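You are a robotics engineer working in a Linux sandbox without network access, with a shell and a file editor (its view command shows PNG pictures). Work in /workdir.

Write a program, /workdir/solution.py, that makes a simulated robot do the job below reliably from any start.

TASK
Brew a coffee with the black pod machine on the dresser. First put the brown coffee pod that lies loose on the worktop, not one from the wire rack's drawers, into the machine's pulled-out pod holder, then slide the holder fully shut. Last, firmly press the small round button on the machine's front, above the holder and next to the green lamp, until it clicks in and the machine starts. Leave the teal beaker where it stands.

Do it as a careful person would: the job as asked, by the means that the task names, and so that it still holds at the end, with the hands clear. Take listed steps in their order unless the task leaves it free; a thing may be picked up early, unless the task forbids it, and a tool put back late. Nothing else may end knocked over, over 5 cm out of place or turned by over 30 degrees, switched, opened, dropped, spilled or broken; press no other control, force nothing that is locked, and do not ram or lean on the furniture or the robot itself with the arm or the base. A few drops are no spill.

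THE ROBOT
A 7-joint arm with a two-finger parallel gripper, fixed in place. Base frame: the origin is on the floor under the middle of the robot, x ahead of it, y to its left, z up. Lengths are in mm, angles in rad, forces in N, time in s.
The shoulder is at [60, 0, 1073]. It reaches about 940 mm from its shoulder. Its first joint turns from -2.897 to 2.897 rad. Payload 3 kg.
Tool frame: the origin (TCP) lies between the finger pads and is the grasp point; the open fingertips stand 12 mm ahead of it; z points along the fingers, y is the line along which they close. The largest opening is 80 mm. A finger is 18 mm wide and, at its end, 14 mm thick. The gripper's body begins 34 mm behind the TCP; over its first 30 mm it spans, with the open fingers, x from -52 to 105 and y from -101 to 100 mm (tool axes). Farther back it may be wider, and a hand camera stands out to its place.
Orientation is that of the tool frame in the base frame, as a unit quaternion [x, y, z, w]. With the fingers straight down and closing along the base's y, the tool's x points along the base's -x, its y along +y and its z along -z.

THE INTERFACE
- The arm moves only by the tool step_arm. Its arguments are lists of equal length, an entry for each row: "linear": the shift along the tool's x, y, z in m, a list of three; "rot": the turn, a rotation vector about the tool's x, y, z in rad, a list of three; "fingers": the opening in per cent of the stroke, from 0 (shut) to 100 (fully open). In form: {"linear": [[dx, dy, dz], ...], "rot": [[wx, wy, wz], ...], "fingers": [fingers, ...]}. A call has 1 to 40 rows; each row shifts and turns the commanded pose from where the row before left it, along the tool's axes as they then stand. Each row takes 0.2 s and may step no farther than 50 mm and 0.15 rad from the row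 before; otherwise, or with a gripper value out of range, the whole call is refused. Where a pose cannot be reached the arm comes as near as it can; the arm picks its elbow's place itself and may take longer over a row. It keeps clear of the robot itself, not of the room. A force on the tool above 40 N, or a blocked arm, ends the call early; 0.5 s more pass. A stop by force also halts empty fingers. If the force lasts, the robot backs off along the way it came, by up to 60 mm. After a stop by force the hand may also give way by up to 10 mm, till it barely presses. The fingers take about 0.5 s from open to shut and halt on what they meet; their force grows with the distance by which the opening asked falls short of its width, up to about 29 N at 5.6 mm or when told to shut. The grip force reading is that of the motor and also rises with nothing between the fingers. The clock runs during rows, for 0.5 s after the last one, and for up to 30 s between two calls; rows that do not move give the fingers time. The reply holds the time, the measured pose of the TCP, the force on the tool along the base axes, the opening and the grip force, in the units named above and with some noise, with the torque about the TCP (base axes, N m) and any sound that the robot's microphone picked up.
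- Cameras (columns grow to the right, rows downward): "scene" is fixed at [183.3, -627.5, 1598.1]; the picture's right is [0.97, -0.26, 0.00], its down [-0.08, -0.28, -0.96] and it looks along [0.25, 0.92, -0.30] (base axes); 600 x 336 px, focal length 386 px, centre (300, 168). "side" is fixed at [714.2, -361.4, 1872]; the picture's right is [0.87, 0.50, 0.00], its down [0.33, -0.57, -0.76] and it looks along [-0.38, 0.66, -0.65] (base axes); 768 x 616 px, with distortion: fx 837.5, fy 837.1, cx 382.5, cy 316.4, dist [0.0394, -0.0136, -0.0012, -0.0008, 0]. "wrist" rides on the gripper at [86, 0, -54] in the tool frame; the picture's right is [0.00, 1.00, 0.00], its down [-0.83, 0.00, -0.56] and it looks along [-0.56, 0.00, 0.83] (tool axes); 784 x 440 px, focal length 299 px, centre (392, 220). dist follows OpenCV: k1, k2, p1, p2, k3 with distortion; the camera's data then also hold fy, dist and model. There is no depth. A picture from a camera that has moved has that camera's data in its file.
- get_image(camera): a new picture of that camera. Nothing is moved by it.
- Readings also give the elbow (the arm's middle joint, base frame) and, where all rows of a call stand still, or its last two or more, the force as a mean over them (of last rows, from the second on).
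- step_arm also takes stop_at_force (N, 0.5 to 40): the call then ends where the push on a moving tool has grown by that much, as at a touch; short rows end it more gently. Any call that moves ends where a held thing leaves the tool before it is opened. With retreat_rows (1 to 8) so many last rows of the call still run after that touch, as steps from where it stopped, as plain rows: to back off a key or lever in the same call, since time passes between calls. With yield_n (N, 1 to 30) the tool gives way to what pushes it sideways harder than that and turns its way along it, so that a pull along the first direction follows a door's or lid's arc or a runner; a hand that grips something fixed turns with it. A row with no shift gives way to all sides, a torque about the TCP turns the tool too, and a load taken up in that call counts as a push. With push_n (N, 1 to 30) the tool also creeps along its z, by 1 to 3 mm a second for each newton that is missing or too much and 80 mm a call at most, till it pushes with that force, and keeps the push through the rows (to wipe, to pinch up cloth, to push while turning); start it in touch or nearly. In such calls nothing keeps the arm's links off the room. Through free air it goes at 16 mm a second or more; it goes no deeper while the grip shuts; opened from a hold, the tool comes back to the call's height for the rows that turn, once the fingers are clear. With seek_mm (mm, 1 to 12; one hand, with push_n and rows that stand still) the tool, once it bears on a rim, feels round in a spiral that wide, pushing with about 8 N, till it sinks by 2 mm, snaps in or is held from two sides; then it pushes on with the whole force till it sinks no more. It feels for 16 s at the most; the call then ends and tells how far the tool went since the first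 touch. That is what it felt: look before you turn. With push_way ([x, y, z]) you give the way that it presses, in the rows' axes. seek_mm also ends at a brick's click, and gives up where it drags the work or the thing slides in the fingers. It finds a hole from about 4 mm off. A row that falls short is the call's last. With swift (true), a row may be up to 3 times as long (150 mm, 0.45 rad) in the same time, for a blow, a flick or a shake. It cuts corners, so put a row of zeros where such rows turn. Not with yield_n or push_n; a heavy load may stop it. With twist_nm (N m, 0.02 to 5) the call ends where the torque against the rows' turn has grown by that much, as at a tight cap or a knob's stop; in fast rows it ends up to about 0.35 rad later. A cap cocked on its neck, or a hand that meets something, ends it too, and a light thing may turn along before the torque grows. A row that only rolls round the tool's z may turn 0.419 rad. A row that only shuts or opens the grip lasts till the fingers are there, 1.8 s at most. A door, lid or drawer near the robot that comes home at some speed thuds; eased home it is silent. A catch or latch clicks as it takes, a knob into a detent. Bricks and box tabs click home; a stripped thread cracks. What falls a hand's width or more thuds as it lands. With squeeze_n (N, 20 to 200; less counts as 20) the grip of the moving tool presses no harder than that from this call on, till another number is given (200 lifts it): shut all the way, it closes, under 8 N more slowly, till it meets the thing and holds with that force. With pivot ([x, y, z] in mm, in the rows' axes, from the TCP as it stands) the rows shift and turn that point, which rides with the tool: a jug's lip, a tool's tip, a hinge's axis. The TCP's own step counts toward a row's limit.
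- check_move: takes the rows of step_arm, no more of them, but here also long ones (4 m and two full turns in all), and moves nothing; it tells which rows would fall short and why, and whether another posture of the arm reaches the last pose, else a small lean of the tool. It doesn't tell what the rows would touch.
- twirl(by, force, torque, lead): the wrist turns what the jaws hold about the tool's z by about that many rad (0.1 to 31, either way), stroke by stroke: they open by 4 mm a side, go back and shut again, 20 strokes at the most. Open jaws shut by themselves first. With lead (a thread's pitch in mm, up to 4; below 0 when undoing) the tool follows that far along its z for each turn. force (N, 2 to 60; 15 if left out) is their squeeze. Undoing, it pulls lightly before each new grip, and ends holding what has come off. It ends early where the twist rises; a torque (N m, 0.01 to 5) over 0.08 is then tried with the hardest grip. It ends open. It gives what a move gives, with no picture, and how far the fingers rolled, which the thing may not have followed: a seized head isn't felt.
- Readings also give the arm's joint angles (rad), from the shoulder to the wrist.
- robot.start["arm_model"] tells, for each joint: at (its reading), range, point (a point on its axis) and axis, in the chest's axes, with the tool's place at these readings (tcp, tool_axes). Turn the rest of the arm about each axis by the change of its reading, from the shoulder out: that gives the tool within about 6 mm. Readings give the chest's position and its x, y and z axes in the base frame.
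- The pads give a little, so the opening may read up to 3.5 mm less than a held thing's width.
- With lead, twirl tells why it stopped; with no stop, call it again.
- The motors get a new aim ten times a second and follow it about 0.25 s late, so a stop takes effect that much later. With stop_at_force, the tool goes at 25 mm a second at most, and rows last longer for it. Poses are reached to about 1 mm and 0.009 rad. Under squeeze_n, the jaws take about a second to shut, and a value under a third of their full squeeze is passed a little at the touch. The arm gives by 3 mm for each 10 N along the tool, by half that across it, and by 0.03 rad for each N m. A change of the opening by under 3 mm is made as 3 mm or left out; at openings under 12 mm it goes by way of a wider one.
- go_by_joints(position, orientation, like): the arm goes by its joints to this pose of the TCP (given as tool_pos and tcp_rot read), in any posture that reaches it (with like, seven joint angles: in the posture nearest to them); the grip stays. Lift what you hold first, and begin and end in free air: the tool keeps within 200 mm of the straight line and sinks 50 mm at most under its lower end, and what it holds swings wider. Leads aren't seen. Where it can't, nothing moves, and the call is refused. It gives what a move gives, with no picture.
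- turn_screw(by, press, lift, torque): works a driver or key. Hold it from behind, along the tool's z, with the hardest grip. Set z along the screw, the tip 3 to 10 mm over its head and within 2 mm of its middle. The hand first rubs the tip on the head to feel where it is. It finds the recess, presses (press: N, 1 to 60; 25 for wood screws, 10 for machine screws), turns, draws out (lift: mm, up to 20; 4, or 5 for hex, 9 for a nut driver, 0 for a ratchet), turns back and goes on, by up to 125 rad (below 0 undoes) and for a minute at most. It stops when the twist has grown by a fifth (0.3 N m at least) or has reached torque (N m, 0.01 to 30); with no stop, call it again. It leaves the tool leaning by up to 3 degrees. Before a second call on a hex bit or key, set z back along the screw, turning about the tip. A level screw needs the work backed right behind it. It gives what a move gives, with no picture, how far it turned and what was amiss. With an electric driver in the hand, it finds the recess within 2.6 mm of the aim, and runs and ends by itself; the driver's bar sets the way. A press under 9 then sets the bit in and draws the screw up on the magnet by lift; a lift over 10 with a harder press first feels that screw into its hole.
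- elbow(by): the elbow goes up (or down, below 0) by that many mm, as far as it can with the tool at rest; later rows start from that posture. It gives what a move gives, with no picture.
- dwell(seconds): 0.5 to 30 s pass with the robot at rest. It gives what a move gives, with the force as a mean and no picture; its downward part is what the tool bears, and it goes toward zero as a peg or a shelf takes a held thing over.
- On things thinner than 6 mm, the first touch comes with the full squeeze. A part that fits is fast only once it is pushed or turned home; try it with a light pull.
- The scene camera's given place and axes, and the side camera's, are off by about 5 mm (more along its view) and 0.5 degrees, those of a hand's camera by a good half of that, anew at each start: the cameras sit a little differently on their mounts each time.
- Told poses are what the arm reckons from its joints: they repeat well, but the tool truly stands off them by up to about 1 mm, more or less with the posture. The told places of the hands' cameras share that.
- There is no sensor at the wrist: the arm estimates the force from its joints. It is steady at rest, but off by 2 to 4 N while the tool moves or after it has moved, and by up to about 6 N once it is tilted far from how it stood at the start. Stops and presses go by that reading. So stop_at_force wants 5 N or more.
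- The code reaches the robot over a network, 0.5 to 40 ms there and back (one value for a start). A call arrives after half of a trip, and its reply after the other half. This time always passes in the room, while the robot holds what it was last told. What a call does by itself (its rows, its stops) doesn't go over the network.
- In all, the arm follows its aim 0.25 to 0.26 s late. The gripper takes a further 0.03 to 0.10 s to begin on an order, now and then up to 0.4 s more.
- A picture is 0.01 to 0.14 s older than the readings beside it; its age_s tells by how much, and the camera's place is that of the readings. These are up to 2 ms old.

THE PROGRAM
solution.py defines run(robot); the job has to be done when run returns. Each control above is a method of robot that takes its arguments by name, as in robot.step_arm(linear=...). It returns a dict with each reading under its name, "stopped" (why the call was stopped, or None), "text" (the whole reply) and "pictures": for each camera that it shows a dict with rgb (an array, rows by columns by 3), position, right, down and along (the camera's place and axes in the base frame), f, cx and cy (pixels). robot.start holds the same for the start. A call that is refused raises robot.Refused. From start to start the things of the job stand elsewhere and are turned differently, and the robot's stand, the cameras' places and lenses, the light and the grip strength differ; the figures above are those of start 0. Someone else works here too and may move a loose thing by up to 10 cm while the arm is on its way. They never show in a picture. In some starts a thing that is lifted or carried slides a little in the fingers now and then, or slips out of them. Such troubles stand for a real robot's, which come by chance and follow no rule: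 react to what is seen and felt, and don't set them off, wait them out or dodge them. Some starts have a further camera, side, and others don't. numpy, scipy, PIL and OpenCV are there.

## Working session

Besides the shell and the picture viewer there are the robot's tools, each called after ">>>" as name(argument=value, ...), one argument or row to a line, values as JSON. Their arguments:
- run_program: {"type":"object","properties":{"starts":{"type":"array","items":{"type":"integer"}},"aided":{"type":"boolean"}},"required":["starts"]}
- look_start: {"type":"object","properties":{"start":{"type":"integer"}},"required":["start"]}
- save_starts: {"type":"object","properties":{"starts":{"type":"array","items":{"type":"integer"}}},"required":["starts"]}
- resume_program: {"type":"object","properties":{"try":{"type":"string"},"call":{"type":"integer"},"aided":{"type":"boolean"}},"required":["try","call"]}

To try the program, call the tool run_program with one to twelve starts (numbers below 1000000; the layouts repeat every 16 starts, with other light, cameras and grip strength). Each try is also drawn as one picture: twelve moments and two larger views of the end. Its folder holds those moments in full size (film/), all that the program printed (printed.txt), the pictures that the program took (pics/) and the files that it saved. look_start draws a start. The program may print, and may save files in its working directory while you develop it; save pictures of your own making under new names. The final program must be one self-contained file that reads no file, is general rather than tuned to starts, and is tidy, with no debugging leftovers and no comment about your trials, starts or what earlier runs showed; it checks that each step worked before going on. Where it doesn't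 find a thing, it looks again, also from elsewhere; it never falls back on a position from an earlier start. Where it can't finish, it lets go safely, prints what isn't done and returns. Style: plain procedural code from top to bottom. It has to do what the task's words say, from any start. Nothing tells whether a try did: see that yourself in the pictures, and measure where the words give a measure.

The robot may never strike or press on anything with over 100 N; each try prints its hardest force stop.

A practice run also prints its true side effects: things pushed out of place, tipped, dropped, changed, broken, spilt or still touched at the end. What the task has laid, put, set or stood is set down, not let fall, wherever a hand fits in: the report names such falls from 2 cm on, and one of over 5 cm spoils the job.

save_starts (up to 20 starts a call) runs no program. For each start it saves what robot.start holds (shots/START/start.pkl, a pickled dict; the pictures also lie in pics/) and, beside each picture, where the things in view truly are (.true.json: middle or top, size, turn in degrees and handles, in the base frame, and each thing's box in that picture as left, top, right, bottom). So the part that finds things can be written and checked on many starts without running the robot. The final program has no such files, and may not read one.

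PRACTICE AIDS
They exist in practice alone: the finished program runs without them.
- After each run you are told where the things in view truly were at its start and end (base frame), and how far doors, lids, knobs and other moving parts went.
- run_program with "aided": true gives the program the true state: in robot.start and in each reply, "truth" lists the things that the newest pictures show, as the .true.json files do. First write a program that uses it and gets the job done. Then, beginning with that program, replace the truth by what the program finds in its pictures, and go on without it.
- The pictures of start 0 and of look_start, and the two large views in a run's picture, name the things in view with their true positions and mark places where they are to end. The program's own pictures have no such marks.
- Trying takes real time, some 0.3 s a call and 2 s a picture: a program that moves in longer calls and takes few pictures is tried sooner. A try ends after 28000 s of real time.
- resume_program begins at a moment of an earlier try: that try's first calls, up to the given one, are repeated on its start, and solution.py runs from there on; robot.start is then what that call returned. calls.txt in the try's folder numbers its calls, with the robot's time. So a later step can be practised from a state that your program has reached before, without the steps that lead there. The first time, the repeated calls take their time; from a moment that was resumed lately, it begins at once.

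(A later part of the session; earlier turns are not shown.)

```bash
cd /workdir; sed -n 420,860p main.py
```

```text
            views.append(look(arm))
            beaker = find_beaker(views)
    return beaker


def locate_machine(arm):
    """Go toward the beaker and find the machine above it, from further sides if need be."""
    beaker = sight_beaker(arm)
    if beaker is None:
        return False
    for swings in ((-0.22, 0.22), (0.25, -0.15), (-0.2, -0.55), (0.2, 0.55)):
        heading, views = outward_yaw(arm, beaker), []
        for swing in swings:
            place = beaker + turn_about_z(heading + swing) @ [-270, 0, 270]
            move(arm, place, hand_axes(heading + swing, np.radians(30)))
            raise_elbow(arm)
            views.append(calibrated_look(arm))
        nearer = find_beaker(views)
        if nearer is None:
            continue
        beaker = nearer
        fit = search_machine(views, beaker, heading)
        if fit is not None:
            adopt_frame(arm, fit)
            if survey_machine(arm, turning=True):
                return True
            set_frame(arm, np.zeros(3), np.eye(3))
    return False


# ---------------------------------------------------------------- seeing the pod

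def resting_pod(x, y, level, tilt, heading):
    """Middle and axis of a pod that rests at this level, its lid tilted toward the heading."""
    axis = turn_about_z(heading) @ [np.sin(tilt), 0, np.cos(tilt)]
    lowest = min(height * np.cos(tilt) - radius * abs(np.sin(tilt)) for radius, height in POD_CIRCLES)
    return np.array([x, y, level - lowest]), axis


def brownness(view):
    red, _, blue = cv2.GaussianBlur(view["rgb"].astype(np.float32), (0, 0), 0.9).transpose(2, 0, 1)
    return (red - blue) / (red + blue + 20)


def open_surface(view, surface):
    """The pixels that show the top of this box with no furniture in the way."""
    height, width = view["rgb"].shape[:2]
    eye, lines = view["position"], rays(view, np.dstack(np.meshgrid(np.arange(width), np.arange(height)))) + 1e-9
    depth = (surface[1, 2] - eye[2]) / lines[..., 2]
    hits = eye[:2] + depth[..., None] * lines[..., :2]
    free = (depth > 0) & (hits > surface[0, :2]).all(-1) & (hits < surface[1, :2]).all(-1)
    free[view["finger_row"]:] = False
    lines, depth, unhidden = lines[free], depth[free], True
    for low, high in FURNITURE[FURNITURE[:, 1, 2] > surface[1, 2]]:
        a, b = (low - 5 - eye) / lines, (high + 5 - eye) / lines
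        enter, leave = np.minimum(a, b).max(-1), np.maximum(a, b).min(-1)
        unhidden &= (enter > leave) | (enter > depth) | (leave < 0)
    free[free] = unhidden
    return free


POD_POINTS = np.array([circle(height * UP, UP, radius) for radius, height in POD_CIRCLES])


def pod_patch(view, brown, centre):
    """The picture round this place at 0.6 mm a pixel, as evidence for the pod's body and for its lid."""
    size = 200
    zoom = (centre - view["position"]) @ view["along"] / view["f"] / 0.6
    corner = size / 2 - zoom * project(view, centre)
    brown = cv2.warpAffine(brown, np.c_[zoom * np.eye(2), corner], (size, size), borderValue=np.nan)
    known, brown = ~np.isnan(brown), np.nan_to_num(brown)
    filled = cv2.morphologyEx(brown, cv2.MORPH_CLOSE, cv2.getStructuringElement(cv2.MORPH_ELLIPSE, (23, 23)))
    body = np.clip((filled - 0.16) / 0.12, -1, 1)
    lettering = (body > 0.3) & (brown < 0.6 * filled)
    return {**view, "f": view["f"] * zoom, "cx": view["cx"] * zoom + corner[0], "cy": view["cy"] * zoom + corner[1],
            "body": body * known, "lid": (2.0 * lettering - 0.2) * known}


def pod_match(patch, centre, axis):
    """How well a pod in this pose covers what is brown, and its lid what is lettered; about 1 at best."""
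    across = square_to(axis, np.array([0.0, 1.0, -1.0]))
    turn = np.array([across, np.cross(axis, across), axis])
    pixels = np.round(16 * project(patch, centre + POD_POINTS @ turn)).clip(-1e5, 1e5).astype(np.int32)
    body, lid = np.zeros((2,) + patch["body"].shape, np.uint8)
    for mask, part in ((body, pixels[:2]), (body, pixels[2:]), (lid, pixels[:1])):
        cv2.fillConvexPoly(mask, cv2.convexHull(part.reshape(-1, 2)), 1, shift=4)
    lid_shows = (patch["position"] - centre) @ axis > POD_HEIGHT / 2
    return (patch["body"][body > 0].sum() + lid_shows * patch["lid"][lid > 0].sum()) / 5000


def fit_pod(patches, pose_for, guesses, steps):
    def score(trials):
        return np.mean([[pod_match(patch, *pose_for(*trial)) for trial in trials] for patch in patches], 0)

    values, match = climb(score, guesses[np.argmax(score(guesses))], steps, 4)
    centre, axis = pose_for(*values)
    return SimpleNamespace(centre=centre, axis=axis, match=match)


def brown_on(view, surface):
    """How much browner than the surface each pixel is; not a number where the surface doesn't show."""
    free, brown = open_surface(view, surface), brownness(view)
    return np.where(free, brown - np.median(brown[free] if free.any() else 0), np.nan).astype(np.float32)


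def see_pod(*views):
    """The pod that lies loose in these pictures, upright, upside down or on its side; or None."""
    level, view = WORKTOP[1, 2], views[-1]
    browns = [brown_on(each, WORKTOP) for each in views]
    blobs = cv2.morphologyEx((browns[-1] > 0.22).astype(np.uint8), cv2.MORPH_CLOSE, np.ones((7, 7)))
    _, _, stats, middles = cv2.connectedComponentsWithStats(blobs)
    pods = []
    for area, middle in zip(stats[1:, cv2.CC_STAT_AREA], middles[1:]):
        line = rays(view, middle)
        depth = (level + POD_HEIGHT / 2 - view["position"][2]) / line[2]
        if not 300 < area * (depth / view["f"]) ** 2 < 4000:
            continue
        x, y, _ = centre = view["position"] + depth * line
        patches = [pod_patch(each, brown, centre) for each, brown in zip(views, browns)]
        for tilt in (0, np.pi):
            pods.append(fit_pod(patches, lambda a, b: resting_pod(a, b, level, tilt, 0), [[x, y]], [4, 4]))
        for first in range(0, 360, 60):
            guesses = grid([x - 4, x, x + 4], [y - 4, y, y + 4], np.radians([first, first + 30]))
            pods.append(fit_pod(patches, lambda a, b, c: resting_pod(a, b, level, POD_LYING_TILT, c), guesses, [3, 3, 0.2]))
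    return max((pod for pod in pods if pod.match > 0.3), key=lambda pod: pod.match + 0.04 * pod.axis[2], default=None)


def see_pod_again(view, sightings):
    """The pod as this picture and the last sightings show it together; they are forgotten if it has moved."""
    pod = see_pod(view)
    if pod is None:
        return None
    sightings.append((view, pod.match))
    views, matches = zip(*sightings[-4:])
    together = see_pod(*views) if len(views) > 1 else pod
    if together is not None and together.match > 0.85 * np.mean(matches):
        return together
    del sightings[:-1]
    return pod


def see_held_pod(arm):
    """Where the pod sits between the fingers, seen against the dark machine; or None."""
    view, position = look(arm), tool_pose(arm)[0]

    def pose_for(ahead, up, lean):
        axis = np.array([np.sin(lean), 0, np.cos(lean)])
        return position + [ahead, 0, up] - GRIP_HEIGHT * axis, axis

    patch = pod_patch(view, brownness(view) - 0.05, pose_for(0, 0, 0)[0])
    pod = fit_pod([patch], pose_for, grid([0], [0, -5], np.radians(np.arange(-60, 61, 15))), [2, 2, 0.1])
    print("DBG held", (pod.centre - position).round(1), np.degrees(np.arcsin(pod.axis[0])).round(1), pod.match.round(2))
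    return pod if pod.match > 0.5 else None


def pod_is_seated(arm):
    """Whether the pod's lid is seen lying level in the holder, at the height of a pod on its floor."""
    view = look(arm)
    lid = outline(circle(POD_HEIGHT * UP, -UP, POD_RADIUS - 1, 32), 5)
    places = grid(np.arange(-14, 15) + arm.slide, range(-8, 9), [0])
    scores = edge_score(view, red_shade(view, 1.5), lid + places[:, None, None], 1.5)
    print("DBG seated", places[scores.argmax()], scores.max().round(2))
    return scores.max() > 0.5


# ---------------------------------------------------------------- handling the pod

def holding(arm):
    return arm.fingers == SHUT and arm.reading["width"] > 20


def search_pod(arm):
    """Look over the worktop, from one place after another, until the pod shows."""
    for x, y, yaw in ((-170, 170, 0.35), (-190, -120, -0.3), (-170, 420, 0.5), (-170, 300, -0.3), (-170, 600, 0.8)):
        if travel(arm, [x, y, 70], hand_axes(yaw, np.radians(5))):
            pod = see_pod(look(arm))
            if pod is not None:
                return pod
    return None


def grip_for(pod, yaw, tilt, nudge):
    """How the hand would hold the pod at this yaw and tilt, and the tilt that would then right it best.

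    The nudge takes the hand so many mm off the pod's middle, toward where there is more room.
    """
    axes = hand_axes(yaw, tilt)
    held_axis = pod.axis @ axes
    by_ends = abs(held_axis[1]) > 0.7
    if pod.axis[2] > 0.9:
        spot = pod.centre + GRIP_HEIGHT * UP
    elif pod.axis[2] < -0.9:
        spot = pod.centre + 8 * UP
    elif by_ends:
        spot, held_axis = pod.centre + 3 * UP, np.round(held_axis)
    else:
        spot = pod.centre + POD_CIRCLES[:2, 1].mean() * pod.axis - 3 * axes[:, 2]
    spot = spot + nudge * square_to(UP, [-150, max(400, spot[1]), 0] - spot if spot[0] > 0 else [-1, 0, 0])
    spot[2] = max(spot[2], WORKTOP[1, 2] + 5 - (HAND_POINTS @ axes[2]).min())
    righting = max(PUT_TILTS, key=lambda other: hand_axes(0, other)[2] @ held_axis)
    return SimpleNamespace(
        spot=spot, axes=axes, yaw=yaw, tilt=tilt, nudge=nudge, away=UP if tilt > 0 else -axes[:, 2],
        width=POD_HEIGHT if by_ends else 2 * POD_RADIUS, held_centre=(pod.centre - spot) @ axes, held_axis=held_axis,
        righting=righting, lean=np.arccos(np.clip(hand_axes(0, righting)[2] @ held_axis, -1, 1)),
        ready=pod.axis[2] > 0.9 and tilt == GRIP_TILT and not nudge)


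def turn_from(angle, other):
    return abs((angle - other + np.pi) % (2 * np.pi) - np.pi)


def choose_grip(arm, pod):
    """The handiest grip that is clear of the furniture and within reach, or None."""
    if abs(pod.axis[2]) > 0.9:
        yaws = np.radians(np.arange(-180, 180, 10))
    else:
        yaws = np.arctan2(pod.axis[1], pod.axis[0]) + np.radians([0, 8, -8, 180, 188, 172, 90, 270])
    easy_yaw = outward_yaw(arm, pod.centre) / 2

    def cost(grip):
        room = min(clearance(arm, grip.spot + height * grip.away, grip.axes) for height in (0, 30, 60, 100))
        failures = sum(np.trace(grip.axes.T @ axes) > 2.95 for axes in arm.failed_grips)
        awkward = turn_from(grip.yaw, easy_yaw) + 10 * abs(grip.held_axis[1]) + 2 * failures
        return awkward + 4 * grip.lean + 3 * (not grip.ready) + max(0, 20 - room) / 5 if room > 2 else np.inf

    for nudge in (0, 10):
        grips = [grip_for(pod, yaw, tilt, nudge) for yaw in yaws for tilt in PICK_TILTS]
        costs = np.array([cost(grip) for grip in grips])
        for index in np.argsort(costs)[:min(40, np.isfinite(costs).sum())]:
            grip = grips[index]
            if plan_route(arm, grip.spot + 100 * grip.away, grip.axes, beyond=[(grip.spot, grip.axes)]):
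                print("DBG grip", np.degrees([grip.yaw, grip.tilt, grip.righting, grip.lean]).round(), nudge, costs[index].round(1))
                return grip
    return None


def look_nearer(arm, pod, sightings):
    """The pod as seen from the nearest free place in front of it, or None."""
    for back in (60, 110, 160):
        if travel(arm, pod.centre + [-back, 0, 100], hand_axes(0, GRIP_TILT)):
            return see_pod_again(look(arm), sightings)
    return None


def close_in(arm, pod):
    """Come down over the pod, looking twice on the way; the grip for it once it lies still and as planned for."""
    sightings = []
    for _ in range(6):
        grip = choose_grip(arm, pod)
        if grip is None:
            pod = look_nearer(arm, pod, sightings)
            grip = pod and choose_grip(arm, pod)
        if grip is None:
            return None
        planned = pod
        for height in (100, 42):
            if not travel(arm, grip.spot + height * grip.away, grip.axes):
                arm.failed_grips.append(grip.axes)
                return None
            pod = see_pod_again(look(arm), sightings)
            if pod is None:
                return None
            if np.linalg.norm(pod.centre - planned.centre) > 20:
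                print("DBG moved", height, pod.centre.round(1))
                break
        else:
            print("DBG pod", pod.centre.round(1), pod.axis.round(2), pod.match.round(2), len(sightings))
            grip = grip_for(pod, grip.yaw, grip.tilt, grip.nudge)
            as_planned = pod.axis @ planned.axis > np.cos(np.radians(12))
            if len(sightings) > 1 and as_planned and clearance(arm, grip.spot, grip.axes) > 0:
                return grip
    return None


def take(arm, grip):
    """Shut the fingers on the pod and lift it; they open again unless they hold it across its middle."""
    move(arm, grip.spot + 34 * grip.away, grip.axes)
    if move(arm, grip.spot, grip.axes, step=5, stop_at_force=9):
        set_fingers(arm, SHUT)
        print("DBG width", arm.reading["width"])
        if not -(3 if grip.ready else 12) < arm.reading["width"] - grip.width < 3:
            set_fingers(arm, OPEN)
    else:
        print("DBG take stopped", (tool_pose(arm)[0] - grip.spot).round(1))
    if not holding(arm):
        arm.failed_grips.append(grip.axes)
    move(arm, tool_pose(arm)[0] + 45 * (UP if grip.ready else (grip.away + UP) / 2), grip.axes, step=10)
    return holding(arm)


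def put_down(arm, grip):
    """Set the held pod on a roomy part of the worktop: upright if this grip allows, else with its lid to the front."""
    for y in sorted((330, 400, -230), key=lambda y: abs(y - grip.spot[1])):
        centre = resting_pod(-10, y, WORKTOP[1, 2], grip.lean, 0)[0]
        easy_yaw = outward_yaw(arm, centre)

        def cost(yaw):
            lid = hand_axes(yaw, grip.righting) @ grip.held_axis
            turned_away = turn_from(np.arctan2(lid[1], lid[0]), np.pi) if grip.lean > 0.6 else 0
            return turn_from(yaw, easy_yaw) + 3 * max(0, turned_away - 1)

        for yaw in sorted(np.radians(np.arange(-180, 180, 15)), key=cost):
            axes = hand_axes(yaw, grip.righting)
            spot, away = centre - axes @ grip.held_centre, UP if grip.righting > 0 else -axes[:, 2]
            stations = [(spot, axes), (spot + 60 * away, axes)]
            if min(clearance(arm, *pose) for pose in stations) < 20 or not plan_route(arm, spot + 45 * UP, axes, stations):
                continue
            print("DBG put", y, np.degrees(yaw).round())
            if travel(arm, spot + 45 * UP, axes, step=20) and move(arm, spot + 6 * UP, axes, step=5, stop_at_force=9):
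                move(arm, spot - UP, axes, step=1, stop_at_force=5)
            if holding(arm) and tool_pose(arm)[0][2] > spot[2] + 15:
                continue
            print("DBG down", (tool_pose(arm)[0] - spot).round(1), arm.reading["width"])
            set_fingers(arm, OPEN)
            move(arm, tool_pose(arm)[0] + 60 * away, axes, step=10)
            return True
    return False


def carry_to_holder(arm):
    """Bring the pod over the holder, keeping it above the worktop and away from its edge."""
    side = np.array([1, 1 if tool_pose(arm)[0][1] > -100 else -1, 1])
    axes = hand_axes(0, GRIP_TILT)
    for x, top in itertools.product((20, -20), (CARRY_HEIGHT, 0, -100, -200)):
        places = side * [[x, 300, WORKTOP[1, 2] + 75], [x, 300, top], [-28, 150, CARRY_HEIGHT],
                         [-28, 60, CARRY_HEIGHT], [-4, 0, CARRY_HEIGHT]]
        if plan_route(arm, places[0], axes, beyond=[(place, axes) for place in places[1:]]):
            done = all(travel(arm, place, axes, step=20) and holding(arm) for place in places)
            if not done: print("DBG carry ended", x, top, tool_pose(arm)[0].round(), arm.reading["width"], arm.reading["stopped"])  # DBG
            return done
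    return False


def set_in_holder(arm):
    """Lower the pod until the fingers rest on the holder's walls, and let go."""
    position, axes = tool_pose(arm)
    pod = see_held_pod(arm)
    x = arm.slide - 4 - (0 if pod is None else np.clip(pod.centre[0] - position[0], -8, 8))
    on_walls = HOLDER_DEPTH + FINGER_REACH
    move(arm, [x, 0, on_walls + 25], axes, step=10)
    for goal, step in ((on_walls + 8, 4), (on_walls - 3, 1), (on_walls - 3, 1)):
        if holding(arm) and tool_pose(arm)[0][2] > on_walls + 3.5:
            move(arm, [x, 0, goal], axes, step=step, stop_at_force=5)
    print("DBG lowered", tool_pose(arm)[0].round(1), arm.reading["width"])
    if holding(arm) and tool_pose(arm)[0][2] < on_walls + 5:
        set_fingers(arm, 70)
    move(arm, [x, 0, CARRY_HEIGHT], axes, step=10)


def load_pod(arm):
    """Pick the pod up and set it in the holder; one that has fallen over is stood up first."""
    for _ in range(12):
        set_fingers(arm, OPEN)
        pod = search_pod(arm)
        if pod is None:
            return travel(arm, [-4, 0, CARRY_HEIGHT], hand_axes(0, GRIP_TILT)) and pod_is_seated(arm)
        print("DBG found", pod.centre.round(1), pod.axis.round(2), pod.match.round(2))
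        grip = close_in(arm, pod)
        if grip is None or not take(arm, grip):
            continue
        if grip.ready and carry_to_holder(arm):
            set_in_holder(arm)
            if not holding(arm) and pod_is_seated(arm):
                return True
        if holding(arm) and not put_down(arm, grip):
            return False
    return False


# ---------------------------------------------------------------- holder and button

def shut_holder(arm):
    """Push the holder's tab with the shut fingertips until the catch takes and the holder is seen home."""
    axes = hand_axes(0, np.radians(45))
    touching = TAB_TIP - [13.5, 0, -2]
    for extra in (1.5, 4, 7):
        set_fingers(arm, SHUT)
        ready = touching + [arm.slide - 18, 0, 0]
        if not (move(arm, [-105, 0, CARRY_HEIGHT], axes) and move(arm, [-105, 0, ready[2]], axes) and move(arm, ready, axes, step=10)):
            return False
        if move(arm, touching + [max(arm.slide, HOLDER_TRAVEL - 16), 0, 0], axes, step=5, stop_at_force=15):
            move(arm, touching + [HOLDER_TRAVEL + extra, 0, 0], axes, step=1.5, settle=3, stop_at_force=20)
        print("DBG pushed", tool_pose(arm)[0].round(1), arm.heard, arm.reading["stopped"], np.round(np.array(arm.reading["contact_force"]) @ arm.axes, 1))
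        move(arm, [-105, 0, ready[2] + 10], axes, step=20)
        move(arm, [-105, 0, CARRY_HEIGHT], axes)
        set_fingers(arm, OPEN)
        if survey_machine(arm, turning=False) and arm.slide > HOLDER_TRAVEL - 4.5:
            return True
    return False


def lamp_is_lit(arm):
    view = look(arm)
    column, row = project(view, LAMP).astype(int)
    patch = cv2.GaussianBlur(view["rgb"][row - 12:row + 13, column - 12:column + 13, 1], (0, 0), 1)
    print("DBG lamp", patch.max(), np.median(patch))
    return patch.max() > max(140, 2 * np.median(patch))


def start_machine(arm):
    """Press the button home in one stroke. Each press switches the machine, so the lamp has the last word."""
    axes = hand_axes(0, np.radians(55))
    touching = BUTTON - [15, 0, 0]
    depth = 6
    for _ in range(5):
        set_fingers(arm, SHUT)
        if not (move(arm, touching - [30, 0, 0], axes) and move(arm, touching - [6, 0, 0], axes, step=8)):
            return False
        move(arm, touching + [depth, 0, 0], axes, step=2, settle=2, stop_at_force=25)
        clicked = "click" in arm.heard
        print("DBG pressed", tool_pose(arm)[0].round(1), arm.heard, arm.reading["stopped"], np.round(np.array(arm.reading["contact_force"]) @ arm.axes, 1))
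        move(arm, touching - [30, 0, 0], axes, step=10)
        move(arm, *FRONT_VIEW)
        if lamp_is_lit(arm) and clicked:
            return True
        if not clicked:
            depth += 2
            set_fingers(arm, OPEN)
            survey_machine(arm, turning=False)
    return False


def run(robot):
    np.set_printoptions(precision=2, suppress=True)  # DBG
    arm = SimpleNamespace(robot=robot, reading=robot.start, heard="", fingers=OPEN, mount=np.zeros(3), slide=0.0,
                          failed_grips=[])
    set_frame(arm, np.zeros(3), np.eye(3))
    steps = [(locate_machine, "find the machine"), (load_pod, "put the pod into the holder"),
             (shut_holder, "shut the holder"), (start_machine, "start the machine")]
    while steps and steps[0][0](arm):
        steps.pop(0)
    if len(steps) < 4:
        travel(arm, [-160, 0, 150], hand_axes(0, np.radians(20)))
    print("Not done: " + ", ".join(name for _, name in steps) if steps else "The coffee is brewing.")
```

```bash
cd /workdir; cat dev/drop.py; ls runs | tail -30; cat dev/runio.py
```

```text
# ---- DEV HARNESS
import random
_carry = carry_to_holder
_count = [0]
SPOTS = [(110, 420, 160), (110, 260, 160), (20, 300, 300), (20, 300, 430), (-28, 110, 430), (-28, 70, 430)]
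def _truth(arm):
    out = []
    for cam in ("scene", "side"):
        try: r = arm.robot.get_image(camera=cam)
        except Exception: continue
        for t in r.get("truth", []):
            if t["name"] == "coffee pod":
                c = (np.array(t["centre"]) - arm.origin) @ arm.axes
                if not (abs(c[1]) < 115 and c[0] > 20 and -330 < c[2] < -200):
                    out.append((c.round(), t.get("tilt")))
    return out[:1]

def carry_to_holder(arm):
    _count[0] += 1
    if _count[0] > 5:
        return _carry(arm)
    axes = hand_axes(0, GRIP_TILT)
    x, y, h = random.choice(SPOTS)
    if not in_reach(arm, [(np.array([x, y, -346. + h]), axes)]): x, y, h = 20, 300, 200
    if abs(y) < 240:
        travel(arm, [20, 300, -271], axes, step=20)
        travel(arm, [20, 300, -346 + h], axes, step=20)
    else:
        travel(arm, [x, y, -271 if x < 70 else -200], axes, step=20)
    travel(arm, [x, y, -346 + h], axes, step=20)
    if holding(arm):
        set_fingers(arm, OPEN)
        arm.robot.dwell(seconds=3)
        print("DROP", x, y, h, _truth(arm))
    return False

_load = load_pod
def load_pod(arm):
    return _load(arm) or (_count[0] > 2 and _load(arm))
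def shut_holder(arm): return True
def start_machine(arm): return True
_run = run
def run(robot):
    _run(robot)
    print("\n" * 700 + " " * 1400 + "END")
010_start0
010_start14
011_start100
011_start101
011_start102
011_start103
011_start104
011_start105
011_start106
011_start107
011_start108
011_start109
011_start110
011_start111
016_start200
016_start201
016_start202
016_start203
016_start204
016_start205
016_start208
016_start212
017_start224
017_start226
017_start228
017_start230
017_start231
017_start233
017_start237
017_start238
import json, glob, cv2, numpy as np, sys
sys.path.insert(0,'/workdir')
def load(path):
    v=json.load(open(path.replace('.png','.json')))
    v['rgb']=cv2.imread(path)[...,::-1].copy()
    for k in ('position','right','down','along'): v[k]=np.array(v[k],float)
    return v
def pics(run): return sorted(glob.glob(f'/workdir/runs/{run}/pics/*.png'))
def montage(ims,n,name,size=(640,360)):
    ims=[cv2.resize(np.ascontiguousarray(i),size,interpolation=cv2.INTER_AREA) for i in ims]
    while len(ims)%n: ims.append(np.zeros_like(ims[0]))
    cv2.imwrite('/workdir/'+name,np.vstack([np.hstack(ims[i:i+n]) for i in range(0,len(ims),n)])[...,::-1])
```

```bash
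cd /workdir; cp main.py solution.py; python -c "import ast;ast.parse(open('solution.py').read())"
```

```text
(no output)
```

>>> run_program(
  starts=[300,301,302,303,310,311],
)

```text
start 300: the program ran to its end; ended at 54 s after 56 calls; force stops 0; side effects: coffee pod h7 on the floor; picture: runs/018_start300/film.png
truly, at the start (base frame, mm): coffee pod middle [109.0, 791.0, 925.0], turned -18.0 degrees; coffee machine holder top [499.0, 528.0, 1256.0], turned -135.0 degrees; pod holder middle [490.0, 519.0, 1268.0], slid to 85.0 (shut 0.0, open 85.0); coffee button middle [550.0, 536.0, 1344.0], slid to -0.0 (shut 0.0, open 3.0)
truly, at the end (base frame, mm): 
truly, parts that move: pod holder slides from 0 (shut) to 85 (open) mm: 85 at the start, 85 to 85 on the way, 85 at the end; coffee button slides from 0 (shut) to 3 (open) mm: -0 at the start, -0 to -0 on the way, -0 at the end; upper pod drawer slides from 0 (shut) to 200 (open) mm: 0 at the start, 0 to 0 on the way, 0 at the end; battery drawer slides from 0 (shut) to 394 (open) mm: 0 at the start, 0 to 0 on the way, 0 at the end; clothes peg drawer slides from 0 (shut) to 205 (open) mm: 0 at the start, 0 to 0 on the way, 0 at the end; tea light drawer slides from 0 (shut) to 205 (open) mm: 0 at the start, 0 to 0 on the way, 0 at the end; lower pod drawer slides from 0 (shut) to 200 (open) mm: 0 at the start, 0 to 0 on the way, 0 at the end
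DBG mount [-0.5 -1.3  3. ] 0.8
DBG mount [ 0.4  0.1 -0.3] 0.83
DBG machine [ 547.78  535.97 1342.8     0.79    0.  ] [0.82 0.48]
DBG machine [ 39.36 -30.52  88.4    0.    -0.87] [0.82 0.75]
DBG found [ -88.7  464.9 -331. ] [0. 0. 1.] 1.03
DBG grip [20. 25. 25.  0.] 0 0.0
DBG pod [ -87.7  461.8 -331. ] [0. 0. 1.] 0.96 2
DBG width 44.3
DBG travel failed [-28. 150.  84.] False stopped in row 4: the held thing left the tool; the commanded pose is now the measured one [  0. 239.  33.]
DBG carry ended 20 0 [  0. 239.  33.] 0.0 stopped in row 4: the held thing left the tool; the commanded pose is now the measured one
DBG travel failed [-170  420   70] True None [-189. -120.   69.]
DBG travel failed [-170  600   70] True None [-170.  301.   68.]
DBG seated [13.12  1.    0.  ] 0.0
Not done: put the pod into the holder, shut the holder, start the machine

start 301: the program ran to its end; ended at 86 s after 75 calls; force stops 0; side effects: none; picture: runs/018_start301/film.png
truly, at the start (base frame, mm): coffee pod middle [765.0, 288.0, 925.0], turned -28.0 degrees; coffee machine holder top [528.0, -75.0, 1256.0], turned 135.0 degrees; pod holder middle [519.0, -66.0, 1268.0], slid to 85.0 (shut 0.0, open 85.0); coffee button middle [536.0, -126.0, 1344.0], slid to -0.0 (shut 0.0, open 3.0)
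truly, at the end (base frame, mm): coffee pod middle [592.0, -133.0, 1271.0], turned -96.0 degrees; coffee machine holder top [588.0, -135.0, 1256.0], turned 135.0 degrees; pod holder middle [579.0, -126.0, 1268.0], slid to 0.0 (shut 0.0, open 85.0); coffee button middle [536.0, -126.0, 1344.0], slid to -0.0 (shut 0.0, open 3.0); espresso beaker middle [587.0, -134.0, 1154.0], turned 135.0 degrees; pod coffee machine middle [665.0, -212.0, 1235.0], turned -135.0 degrees; mug middle [633.0, -319.0, 1536.0], turned -138.0 degrees; coffee pod middle [566.0, -113.0, 1022.0], turned 135.0 degrees; coffee pod middle [516.0, -163.0, 1022.0], turned 135.0 degrees
truly, parts that move: pod holder slides from 0 (shut) to 85 (open) mm: 85 at the start, -0 to 85 on the way, 0 at the end; coffee button slides from 0 (shut) to 3 (open) mm: -0 at the start, -0 to 3 on the way, -0 at the end; upper pod drawer slides from 0 (shut) to 200 (open) mm: 0 at the start, 0 to 0 on the way, 0 at the end; battery drawer slides from 0 (shut) to 394 (open) mm: 0 at the start, 0 to 0 on the way, 0 at the end; tea light drawer slides from 0 (shut) to 205 (open) mm: 0 at the start, 0 to 0 on the way, 0 at the end; clothes peg drawer slides from 0 (shut) to 205 (open) mm: 0 at the start, 0 to 0 on the way, 0 at the end; right china cupboard door turns from 0 (shut) to 100 (open) degrees: 0 at the start, 0 to 0 on the way, 0 at the end; lower pod drawer slides from 0 (shut) to 200 (open) mm: 0 at the start, 0 to 0 on the way, 0 at the end
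DBG mount [1.3 4.1 3.2] 0.82
DBG mount [-0.5  0.2  0.2] 0.82
DBG machine [ 536.6  -124.83 1342.41   -0.78    0.  ] [0.81 0.5 ]
DBG machine [ 37.73 -30.52  88.75  -0.01   0.53] [0.81 0.75]
DBG found [ -88.4  423.5 -331. ] [0. 0. 1.] 0.98
DBG grip [30. 25. 25.  0.] 0 0.1
DBG pod [ -87.9  424.5 -331. ] [0. 0. 1.] 0.97 2
DBG width 44.1
DBG held [  1.9   0.  -18.7] 4.3 0.66
DBG lowered [-5.9 -0.3 49. ] 44.1
DBG seated [0.53 5.   0.  ] 0.85
DBG pushed [ 0.5  0.7 18.7] heard: click None [-8.5  0.9  1.2]
DBG machine [ 40.41 -30.44  88.07   0.    85.59] [0.8  0.95]
DBG pressed [ 25.7 -28.6  89. ] heard: click None [-15.3  -0.5   0.9]
DBG lamp 246 97.0
The coffee is brewing.

start 302: the program ran to its end; ended at 87 s after 81 calls; force stops 0; side effects: none; picture: runs/018_start302/film.png
truly, at the start (base frame, mm): coffee pod middle [673.0, -486.0, 925.0], turned 102.0 degrees; coffee machine holder top [370.0, -476.0, 1256.0], turned 90.0 degrees; pod holder middle [370.0, -464.0, 1268.0], slid to 85.0 (shut 0.0, open 85.0); coffee button middle [340.0, -517.0, 1344.0], slid to -0.0 (shut 0.0, open 3.0); mug middle [135.0, -725.0, 1536.0], turned -176.0 degrees
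truly, at the end (base frame, mm): coffee pod middle [367.0, -572.0, 1271.0], turned 73.0 degrees; coffee machine holder top [370.0, -561.0, 1256.0], turned 90.0 degrees; pod holder middle [370.0, -549.0, 1268.0], slid to 0.0 (shut 0.0, open 85.0); coffee button middle [340.0, -518.0, 1344.0], slid to -0.0 (shut 0.0, open 3.0); espresso beaker middle [370.0, -560.0, 1154.0], turned 90.0 degrees; pod coffee machine middle [370.0, -670.0, 1235.0], turned -180.0 degrees; mug middle [410.0, -726.0, 1536.0], turned -174.0 degrees; mug middle [272.0, -723.0, 1536.0], turned 177.0 degrees; coffee pod middle [370.0, -530.0, 1022.0], turned 90.0 degrees; coffee pod middle [300.0, -530.0, 1022.0], turned 90.0 degrees
truly, parts that move: pod holder slides from 0 (shut) to 85 (open) mm: 85 at the start, -0 to 85 on the way, 0 at the end; coffee button slides from 0 (shut) to 3 (open) mm: -0 at the start, -0 to 3 on the way, -0 at the end; tea light drawer slides from 0 (shut) to 205 (open) mm: 0 at the start, 0 to 0 on the way, 0 at the end; battery drawer slides from 0 (shut) to 394 (open) mm: 0 at the start, 0 to 0 on the way, 0 at the end; upper pod drawer slides from 0 (shut) to 200 (open) mm: 0 at the start, 0 to 0 on the way, 0 at the end
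DBG mount [2.8 2.  2.7] 0.81
DBG mount [-0.2 -0.4  0.2] 0.84
DBG machine [ 340.82 -518.66 1344.01   -1.57    0.  ] [0.78 0.5 ]
DBG machine [ 37.09 -31.4   88.05  -0.01   0.49] [0.78 0.77]
DBG found [   9.7  303.5 -331. ] [0. 0. 1.] 0.9
DBG grip [30. 25. 25.  0.] 0 0.1
DBG pod [   7.8  303.2 -331. ] [0. 0. 1.] 0.96 2
DBG width 44.3
DBG held [ -2.7   0.  -18.2] 2.1 0.75
DBG lowered [-0.8  0.4 48.2] 44.3
DBG seated [ 9.49 -3.    0.  ] 0.84
DBG pushed [ 0.2  1.  19.8] heard: click None [-6.8  0.2 -0.7]
DBG machine [ 39.03 -29.67  87.88   0.    86.08] [0.78 0.94]
DBG pressed [ 26.9 -29.   90. ] heard: click None [-10.5  -0.6  -0.1]
DBG lamp 255 121.0
The coffee is brewing.

start 303: the program ran to its end; ended at 96 s after 85 calls; force stops 0; side effects: none; picture: runs/018_start303/film.png
truly, at the start (base frame, mm): coffee pod middle [721.0, 254.0, 925.0], turned -39.0 degrees; coffee machine holder top [726.0, -30.0, 1256.0], turned 180.0 degrees; pod holder middle [714.0, -30.0, 1268.0], slid to 85.0 (shut 0.0, open 85.0); coffee button middle [767.0, -60.0, 1344.0], slid to -0.0 (shut 0.0, open 3.0)
truly, at the end (base frame, mm): coffee pod middle [806.0, -31.0, 1271.0], turned -44.0 degrees; coffee machine holder top [811.0, -30.0, 1256.0], turned 180.0 degrees; pod holder middle [799.0, -30.0, 1268.0], slid to 0.0 (shut 0.0, open 85.0); coffee button middle [768.0, -60.0, 1344.0], slid to -0.0 (shut 0.0, open 3.0); espresso beaker middle [810.0, -30.0, 1154.0], turned 180.0 degrees; pod coffee machine middle [920.0, -30.0, 1235.0], turned -90.0 degrees; mug middle [976.0, 10.0, 1536.0], turned -84.0 degrees; mug middle [973.0, -129.0, 1536.0], turned -93.0 degrees; coffee pod middle [780.0, -30.0, 1022.0], turned 180.0 degrees; coffee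 pod middle [780.0, -100.0, 1022.0], turned 180.0 degrees
truly, parts that move: pod holder slides from 0 (shut) to 85 (open) mm: 85 at the start, -0 to 85 on the way, 0 at the end; coffee button slides from 0 (shut) to 3 (open) mm: -0 at the start, -0 to 3 on the way, -0 at the end; upper pod drawer slides from 0 (shut) to 200 (open) mm: 0 at the start, 0 to 0 on the way, 0 at the end; tea light drawer slides from 0 (shut) to 205 (open) mm: 0 at the start, 0 to 0 on the way, 0 at the end; battery drawer slides from 0 (shut) to 394 (open) mm: 0 at the start, 0 to 0 on the way, 0 at the end; lower pod drawer slides from 0 (shut) to 200 (open) mm: 0 at the start, 0 to 0 on the way, 0 at the end; right china cupboard door turns from 0 (shut) to 100 (open) degrees: 0 at the start, 0 to 0 on the way, 0 at the end
DBG mount [ 1.2  0.3 -5.4] 0.82
DBG mount [ 0.5 -0.2  0.2] 0.84
DBG machine [ 769.91  -60.48 1343.32   -0.01    0.  ] [0.82 0.61]
DBG machine [ 35.92 -29.91  88.49   0.02  -0.75] [0.84 0.77]
DBG found [  -3.7  285.3 -331. ] [0. 0. 1.] 0.96
DBG grip [10. 25. 25.  0.] 0 0.0
DBG moved 42 [  51.6  284.2 -331. ]
DBG grip [10. 25. 25.  0.] 0 0.0
DBG moved 100 [  86.5  284.8 -331. ]
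DBG grip [10. 25. 25.  0.] 0 3.5
DBG pod [  86.3  285.2 -331. ] [0. 0. 1.] 0.95 3
DBG width 44.4
DBG held [ -4.6   0.  -17.5] 4.3 0.79
DBG lowered [-0.8 -0.2 48.2] 44.4
DBG seated [-7.75 -1.    0.  ] 0.72
DBG pushed [ 0.2  0.1 19.9] heard: click None [-8.2 -0.7 -1.6]
DBG machine [ 39.43 -29.84  88.14   0.    85.18] [0.82 0.94]
DBG pressed [ 26.4 -30.3  90. ] heard: click None [-13.   -2.3  -3. ]
DBG lamp 255 74.0
The coffee is brewing.

start 310: the program ran to its end; ended at 86 s after 74 calls; force stops 0; side effects: none; picture: runs/018_start310/film.png
truly, at the start (base frame, mm): coffee pod middle [640.0, 179.0, 925.0], turned 30.0 degrees; coffee machine holder top [457.0, -75.0, 1256.0], turned 135.0 degrees; pod holder middle [448.0, -66.0, 1268.0], slid to 85.0 (shut 0.0, open 85.0); coffee button middle [465.0, -125.0, 1344.0], slid to -0.0 (shut 0.0, open 3.0); pod coffee machine middle [594.0, -212.0, 1235.0], turned -135.0 degrees; espresso beaker middle [516.0, -134.0, 1154.0], turned 135.0 degrees; mug middle [662.0, -223.0, 1536.0], turned -129.0 degrees; mug middle [562.0, -319.0, 1536.0], turned -138.0 degrees
truly, at the end (base frame, mm): coffee pod middle [519.0, -130.0, 1271.0], turned -2.0 degrees; coffee machine holder top [517.0, -135.0, 1256.0], turned 135.0 degrees; pod holder middle [508.0, -126.0, 1268.0], slid to 0.0 (shut 0.0, open 85.0); coffee button middle [465.0, -126.0, 1344.0], slid to -0.0 (shut 0.0, open 3.0); espresso beaker middle [516.0, -134.0, 1154.0], turned 135.0 degrees; pod coffee machine middle [594.0, -212.0, 1235.0], turned -135.0 degrees; mug middle [662.0, -223.0, 1536.0], turned -129.0 degrees; mug middle [562.0, -319.0, 1536.0], turned -138.0 degrees; coffee pod middle [495.0, -113.0,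 1022.0], turned 135.0 degrees; coffee pod middle [445.0, -163.0, 1022.0], turned 135.0 degrees
truly, parts that move: pod holder slides from 0 (shut) to 85 (open) mm: 85 at the start, -0 to 85 on the way, 0 at the end; coffee button slides from 0 (shut) to 3 (open) mm: -0 at the start, -0 to 3 on the way, -0 at the end; upper pod drawer slides from 0 (shut) to 200 (open) mm: 0 at the start, 0 to 0 on the way, 0 at the end; tea light drawer slides from 0 (shut) to 205 (open) mm: 0 at the start, 0 to 0 on the way, 0 at the end; battery drawer slides from 0 (shut) to 394 (open) mm: 0 at the start, 0 to 0 on the way, 0 at the end; lower pod drawer slides from 0 (shut) to 200 (open) mm: 0 at the start, 0 to 0 on the way, 0 at the end; right china cupboard door turns from 0 (shut) to 100 (open) degrees: 0 at the start, 0 to 0 on the way, 0 at the end
DBG mount [ 0.3  1.  -2.4] 0.83
DBG mount [ 0.  -0.4 -0.2] 0.83
DBG machine [ 465.11 -125.97 1342.98   -0.78    0.  ] [0.8  0.56]
DBG machine [ 37.26 -30.8   88.33  -0.01   1.  ] [0.81 0.82]
DBG found [ -51.8  308.2 -331. ] [0. 0. 1.] 1.02
DBG grip [30. 25. 25.  0.] 0 0.0
DBG pod [ -51.9  309.3 -331. ] [0. 0. 1.] 0.97 2
DBG width 44.5
DBG held [  0.7   0.  -18.2] 3.6 0.69
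DBG lowered [-4.   0.6 48.8] 44.5
DBG seated [-3.  5.  0.] 0.86
DBG pushed [ 0.8  0.9 19.8] heard: click None [-10.   -1.7  -2.5]
DBG machine [ 40.13 -30.    87.88   0.    85.21] [0.81 0.95]
DBG pressed [ 26.5 -29.1  90.4] heard: click None [-13.   -3.2  -2.9]
DBG lamp 255 114.0
The coffee is brewing.

start 311: the program ran to its end; ended at 148 s after 118 calls; force stops 0; side effects: none; picture: runs/018_start311/film.png
truly, at the start (base frame, mm): coffee pod middle [658.0, 83.0, 925.0], turned 46.0 degrees; coffee machine holder top [626.0, -280.0, 1256.0], turned 180.0 degrees; pod holder middle [614.0, -280.0, 1268.0], slid to 85.0 (shut 0.0, open 85.0); coffee button middle [667.0, -310.0, 1344.0], slid to -0.0 (shut 0.0, open 3.0)
truly, at the end (base frame, mm): coffee pod middle [687.0, -125.0, 928.0], turned -61.0 degrees; coffee machine holder top [626.0, -280.0, 1256.0], turned 180.0 degrees; pod holder middle [614.0, -280.0, 1268.0], slid to 85.0 (shut 0.0, open 85.0); coffee button middle [667.0, -310.0, 1344.0], slid to -0.0 (shut 0.0, open 3.0); espresso beaker middle [710.0, -280.0, 1154.0], turned -180.0 degrees; pod coffee machine middle [820.0, -280.0, 1235.0], turned -90.0 degrees; mug middle [876.0, -240.0, 1536.0], turned -84.0 degrees; mug middle [873.0, -378.0, 1536.0], turned -93.0 degrees; coffee pod middle [680.0, -280.0, 1022.0], turned -180.0 degrees; coffee pod middle [680.0, -350.0, 1022.0], turned -180.0 degrees
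truly, parts that move: pod holder slides from 0 (shut) to 85 (open) mm: 85 at the start, 85 to 85 on the way, 85 at the end; coffee button slides from 0 (shut) to 3 (open) mm: -0 at the start, -0 to -0 on the way, -0 at the end; tea light drawer slides from 0 (shut) to 205 (open) mm: 0 at the start, 0 to 0 on the way, 0 at the end; battery drawer slides from 0 (shut) to 394 (open) mm: 0 at the start, 0 to 0 on the way, 0 at the end; clothes peg drawer slides from 0 (shut) to 205 (open) mm: 0 at the start, 0 to 0 on the way, 0 at the end; upper pod drawer slides from 0 (shut) to 200 (open) mm: 0 at the start, 0 to 0 on the way, 0 at the end; lower pod drawer slides from 0 (shut) to 200 (open) mm: 0 at the start, 0 to 0 on the way, 0 at the end; right china cupboard door turns from 0 (shut) to 100 (open) degrees: 0 at the start, 0 to 0 on the way, 0 at the end
DBG mount [ 5.   1.1 -3.6] 0.81
DBG mount [ 0.4  0.5 -0.2] 0.82
DBG machine [ 666.32 -312.04 1342.78   -0.02    0.  ] [0.8  0.44]
DBG machine [ 39.81 -28.79  88.05   0.01  -0.58] [0.81 0.75]
DBG found [  28.   359.9 -331. ] [0. 0. 1.] 0.93
DBG grip [ 0. 25. 25.  0.] 0 0.1
DBG pod [  27.9  363.6 -331. ] [0. 0. 1.] 1.01 2
DBG width 44.5
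DBG travel failed [-28. 150.  84.] False stopped in row 5: the held thing left the tool; the commanded pose is now the measured one [ -6. 217.  85.]
DBG carry ended 20 84.0 [ -6. 217.  85.] 0.0 stopped in row 5: the held thing left the tool; the commanded pose is now the measured one
DBG found [  51.1  150.9 -327.1] [ 0.95 -0.19  0.26] 0.55
DBG travel failed [  -9.  151. -227.] True None [-171.  170.   70.]
DBG found [  51.2  150.8 -327.1] [ 0.95 -0.19  0.26] 0.55
DBG travel failed [  -9.  151. -227.] True None [-172.  170.   69.]
DBG found [  51.3  151.1 -327.1] [ 0.95 -0.17  0.26] 0.57
DBG travel failed [  -9.  151. -227.] True None [-171.  170.   70.]
DBG found [  51.6  149.9 -327.1] [ 0.96 -0.1   0.26] 0.54
DBG travel failed [  -8.  150. -227.] True None [-171.  170.   70.]
DBG found [  51.2  150.7 -327.1] [ 0.96 -0.14  0.26] 0.55
DBG travel failed [  -9.  151. -227.] True None [-170.  169.   70.]
DBG found [  50.8  151.3 -327.1] [ 0.95 -0.19  0.26] 0.55
DBG travel failed [  -9.  151. -227.] True None [-169.  171.   71.]
DBG found [  51.2  150.7 -327.1] [ 0.95 -0.15  0.26] 0.54
DBG travel failed [  -9.  151. -227.] True None [-171.  169.   71.]
DBG found [  50.6  151.  -327.1] [ 0.95 -0.17  0.26] 0.56
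DBG travel failed [  -9.  151. -227.] True None [-171.  172.   70.]
DBG found [  51.1  150.2 -327.1] [ 0.96 -0.14  0.26] 0.55
DBG travel failed [  -9.  150. -227.] True None [-170.  171.   71.]
DBG found [  51.2  150.5 -327.1] [ 0.96 -0.14  0.26] 0.54
DBG travel failed [  -9.  151. -227.] True None [-171.  169.   70.]
DBG found [  50.8  150.8 -327.1] [ 0.96 -0.12  0.26] 0.56
DBG travel failed [  -9.  151. -227.] True None [-169.  170.   70.]
Not done: put the pod into the holder, shut the holder, start the machine
```

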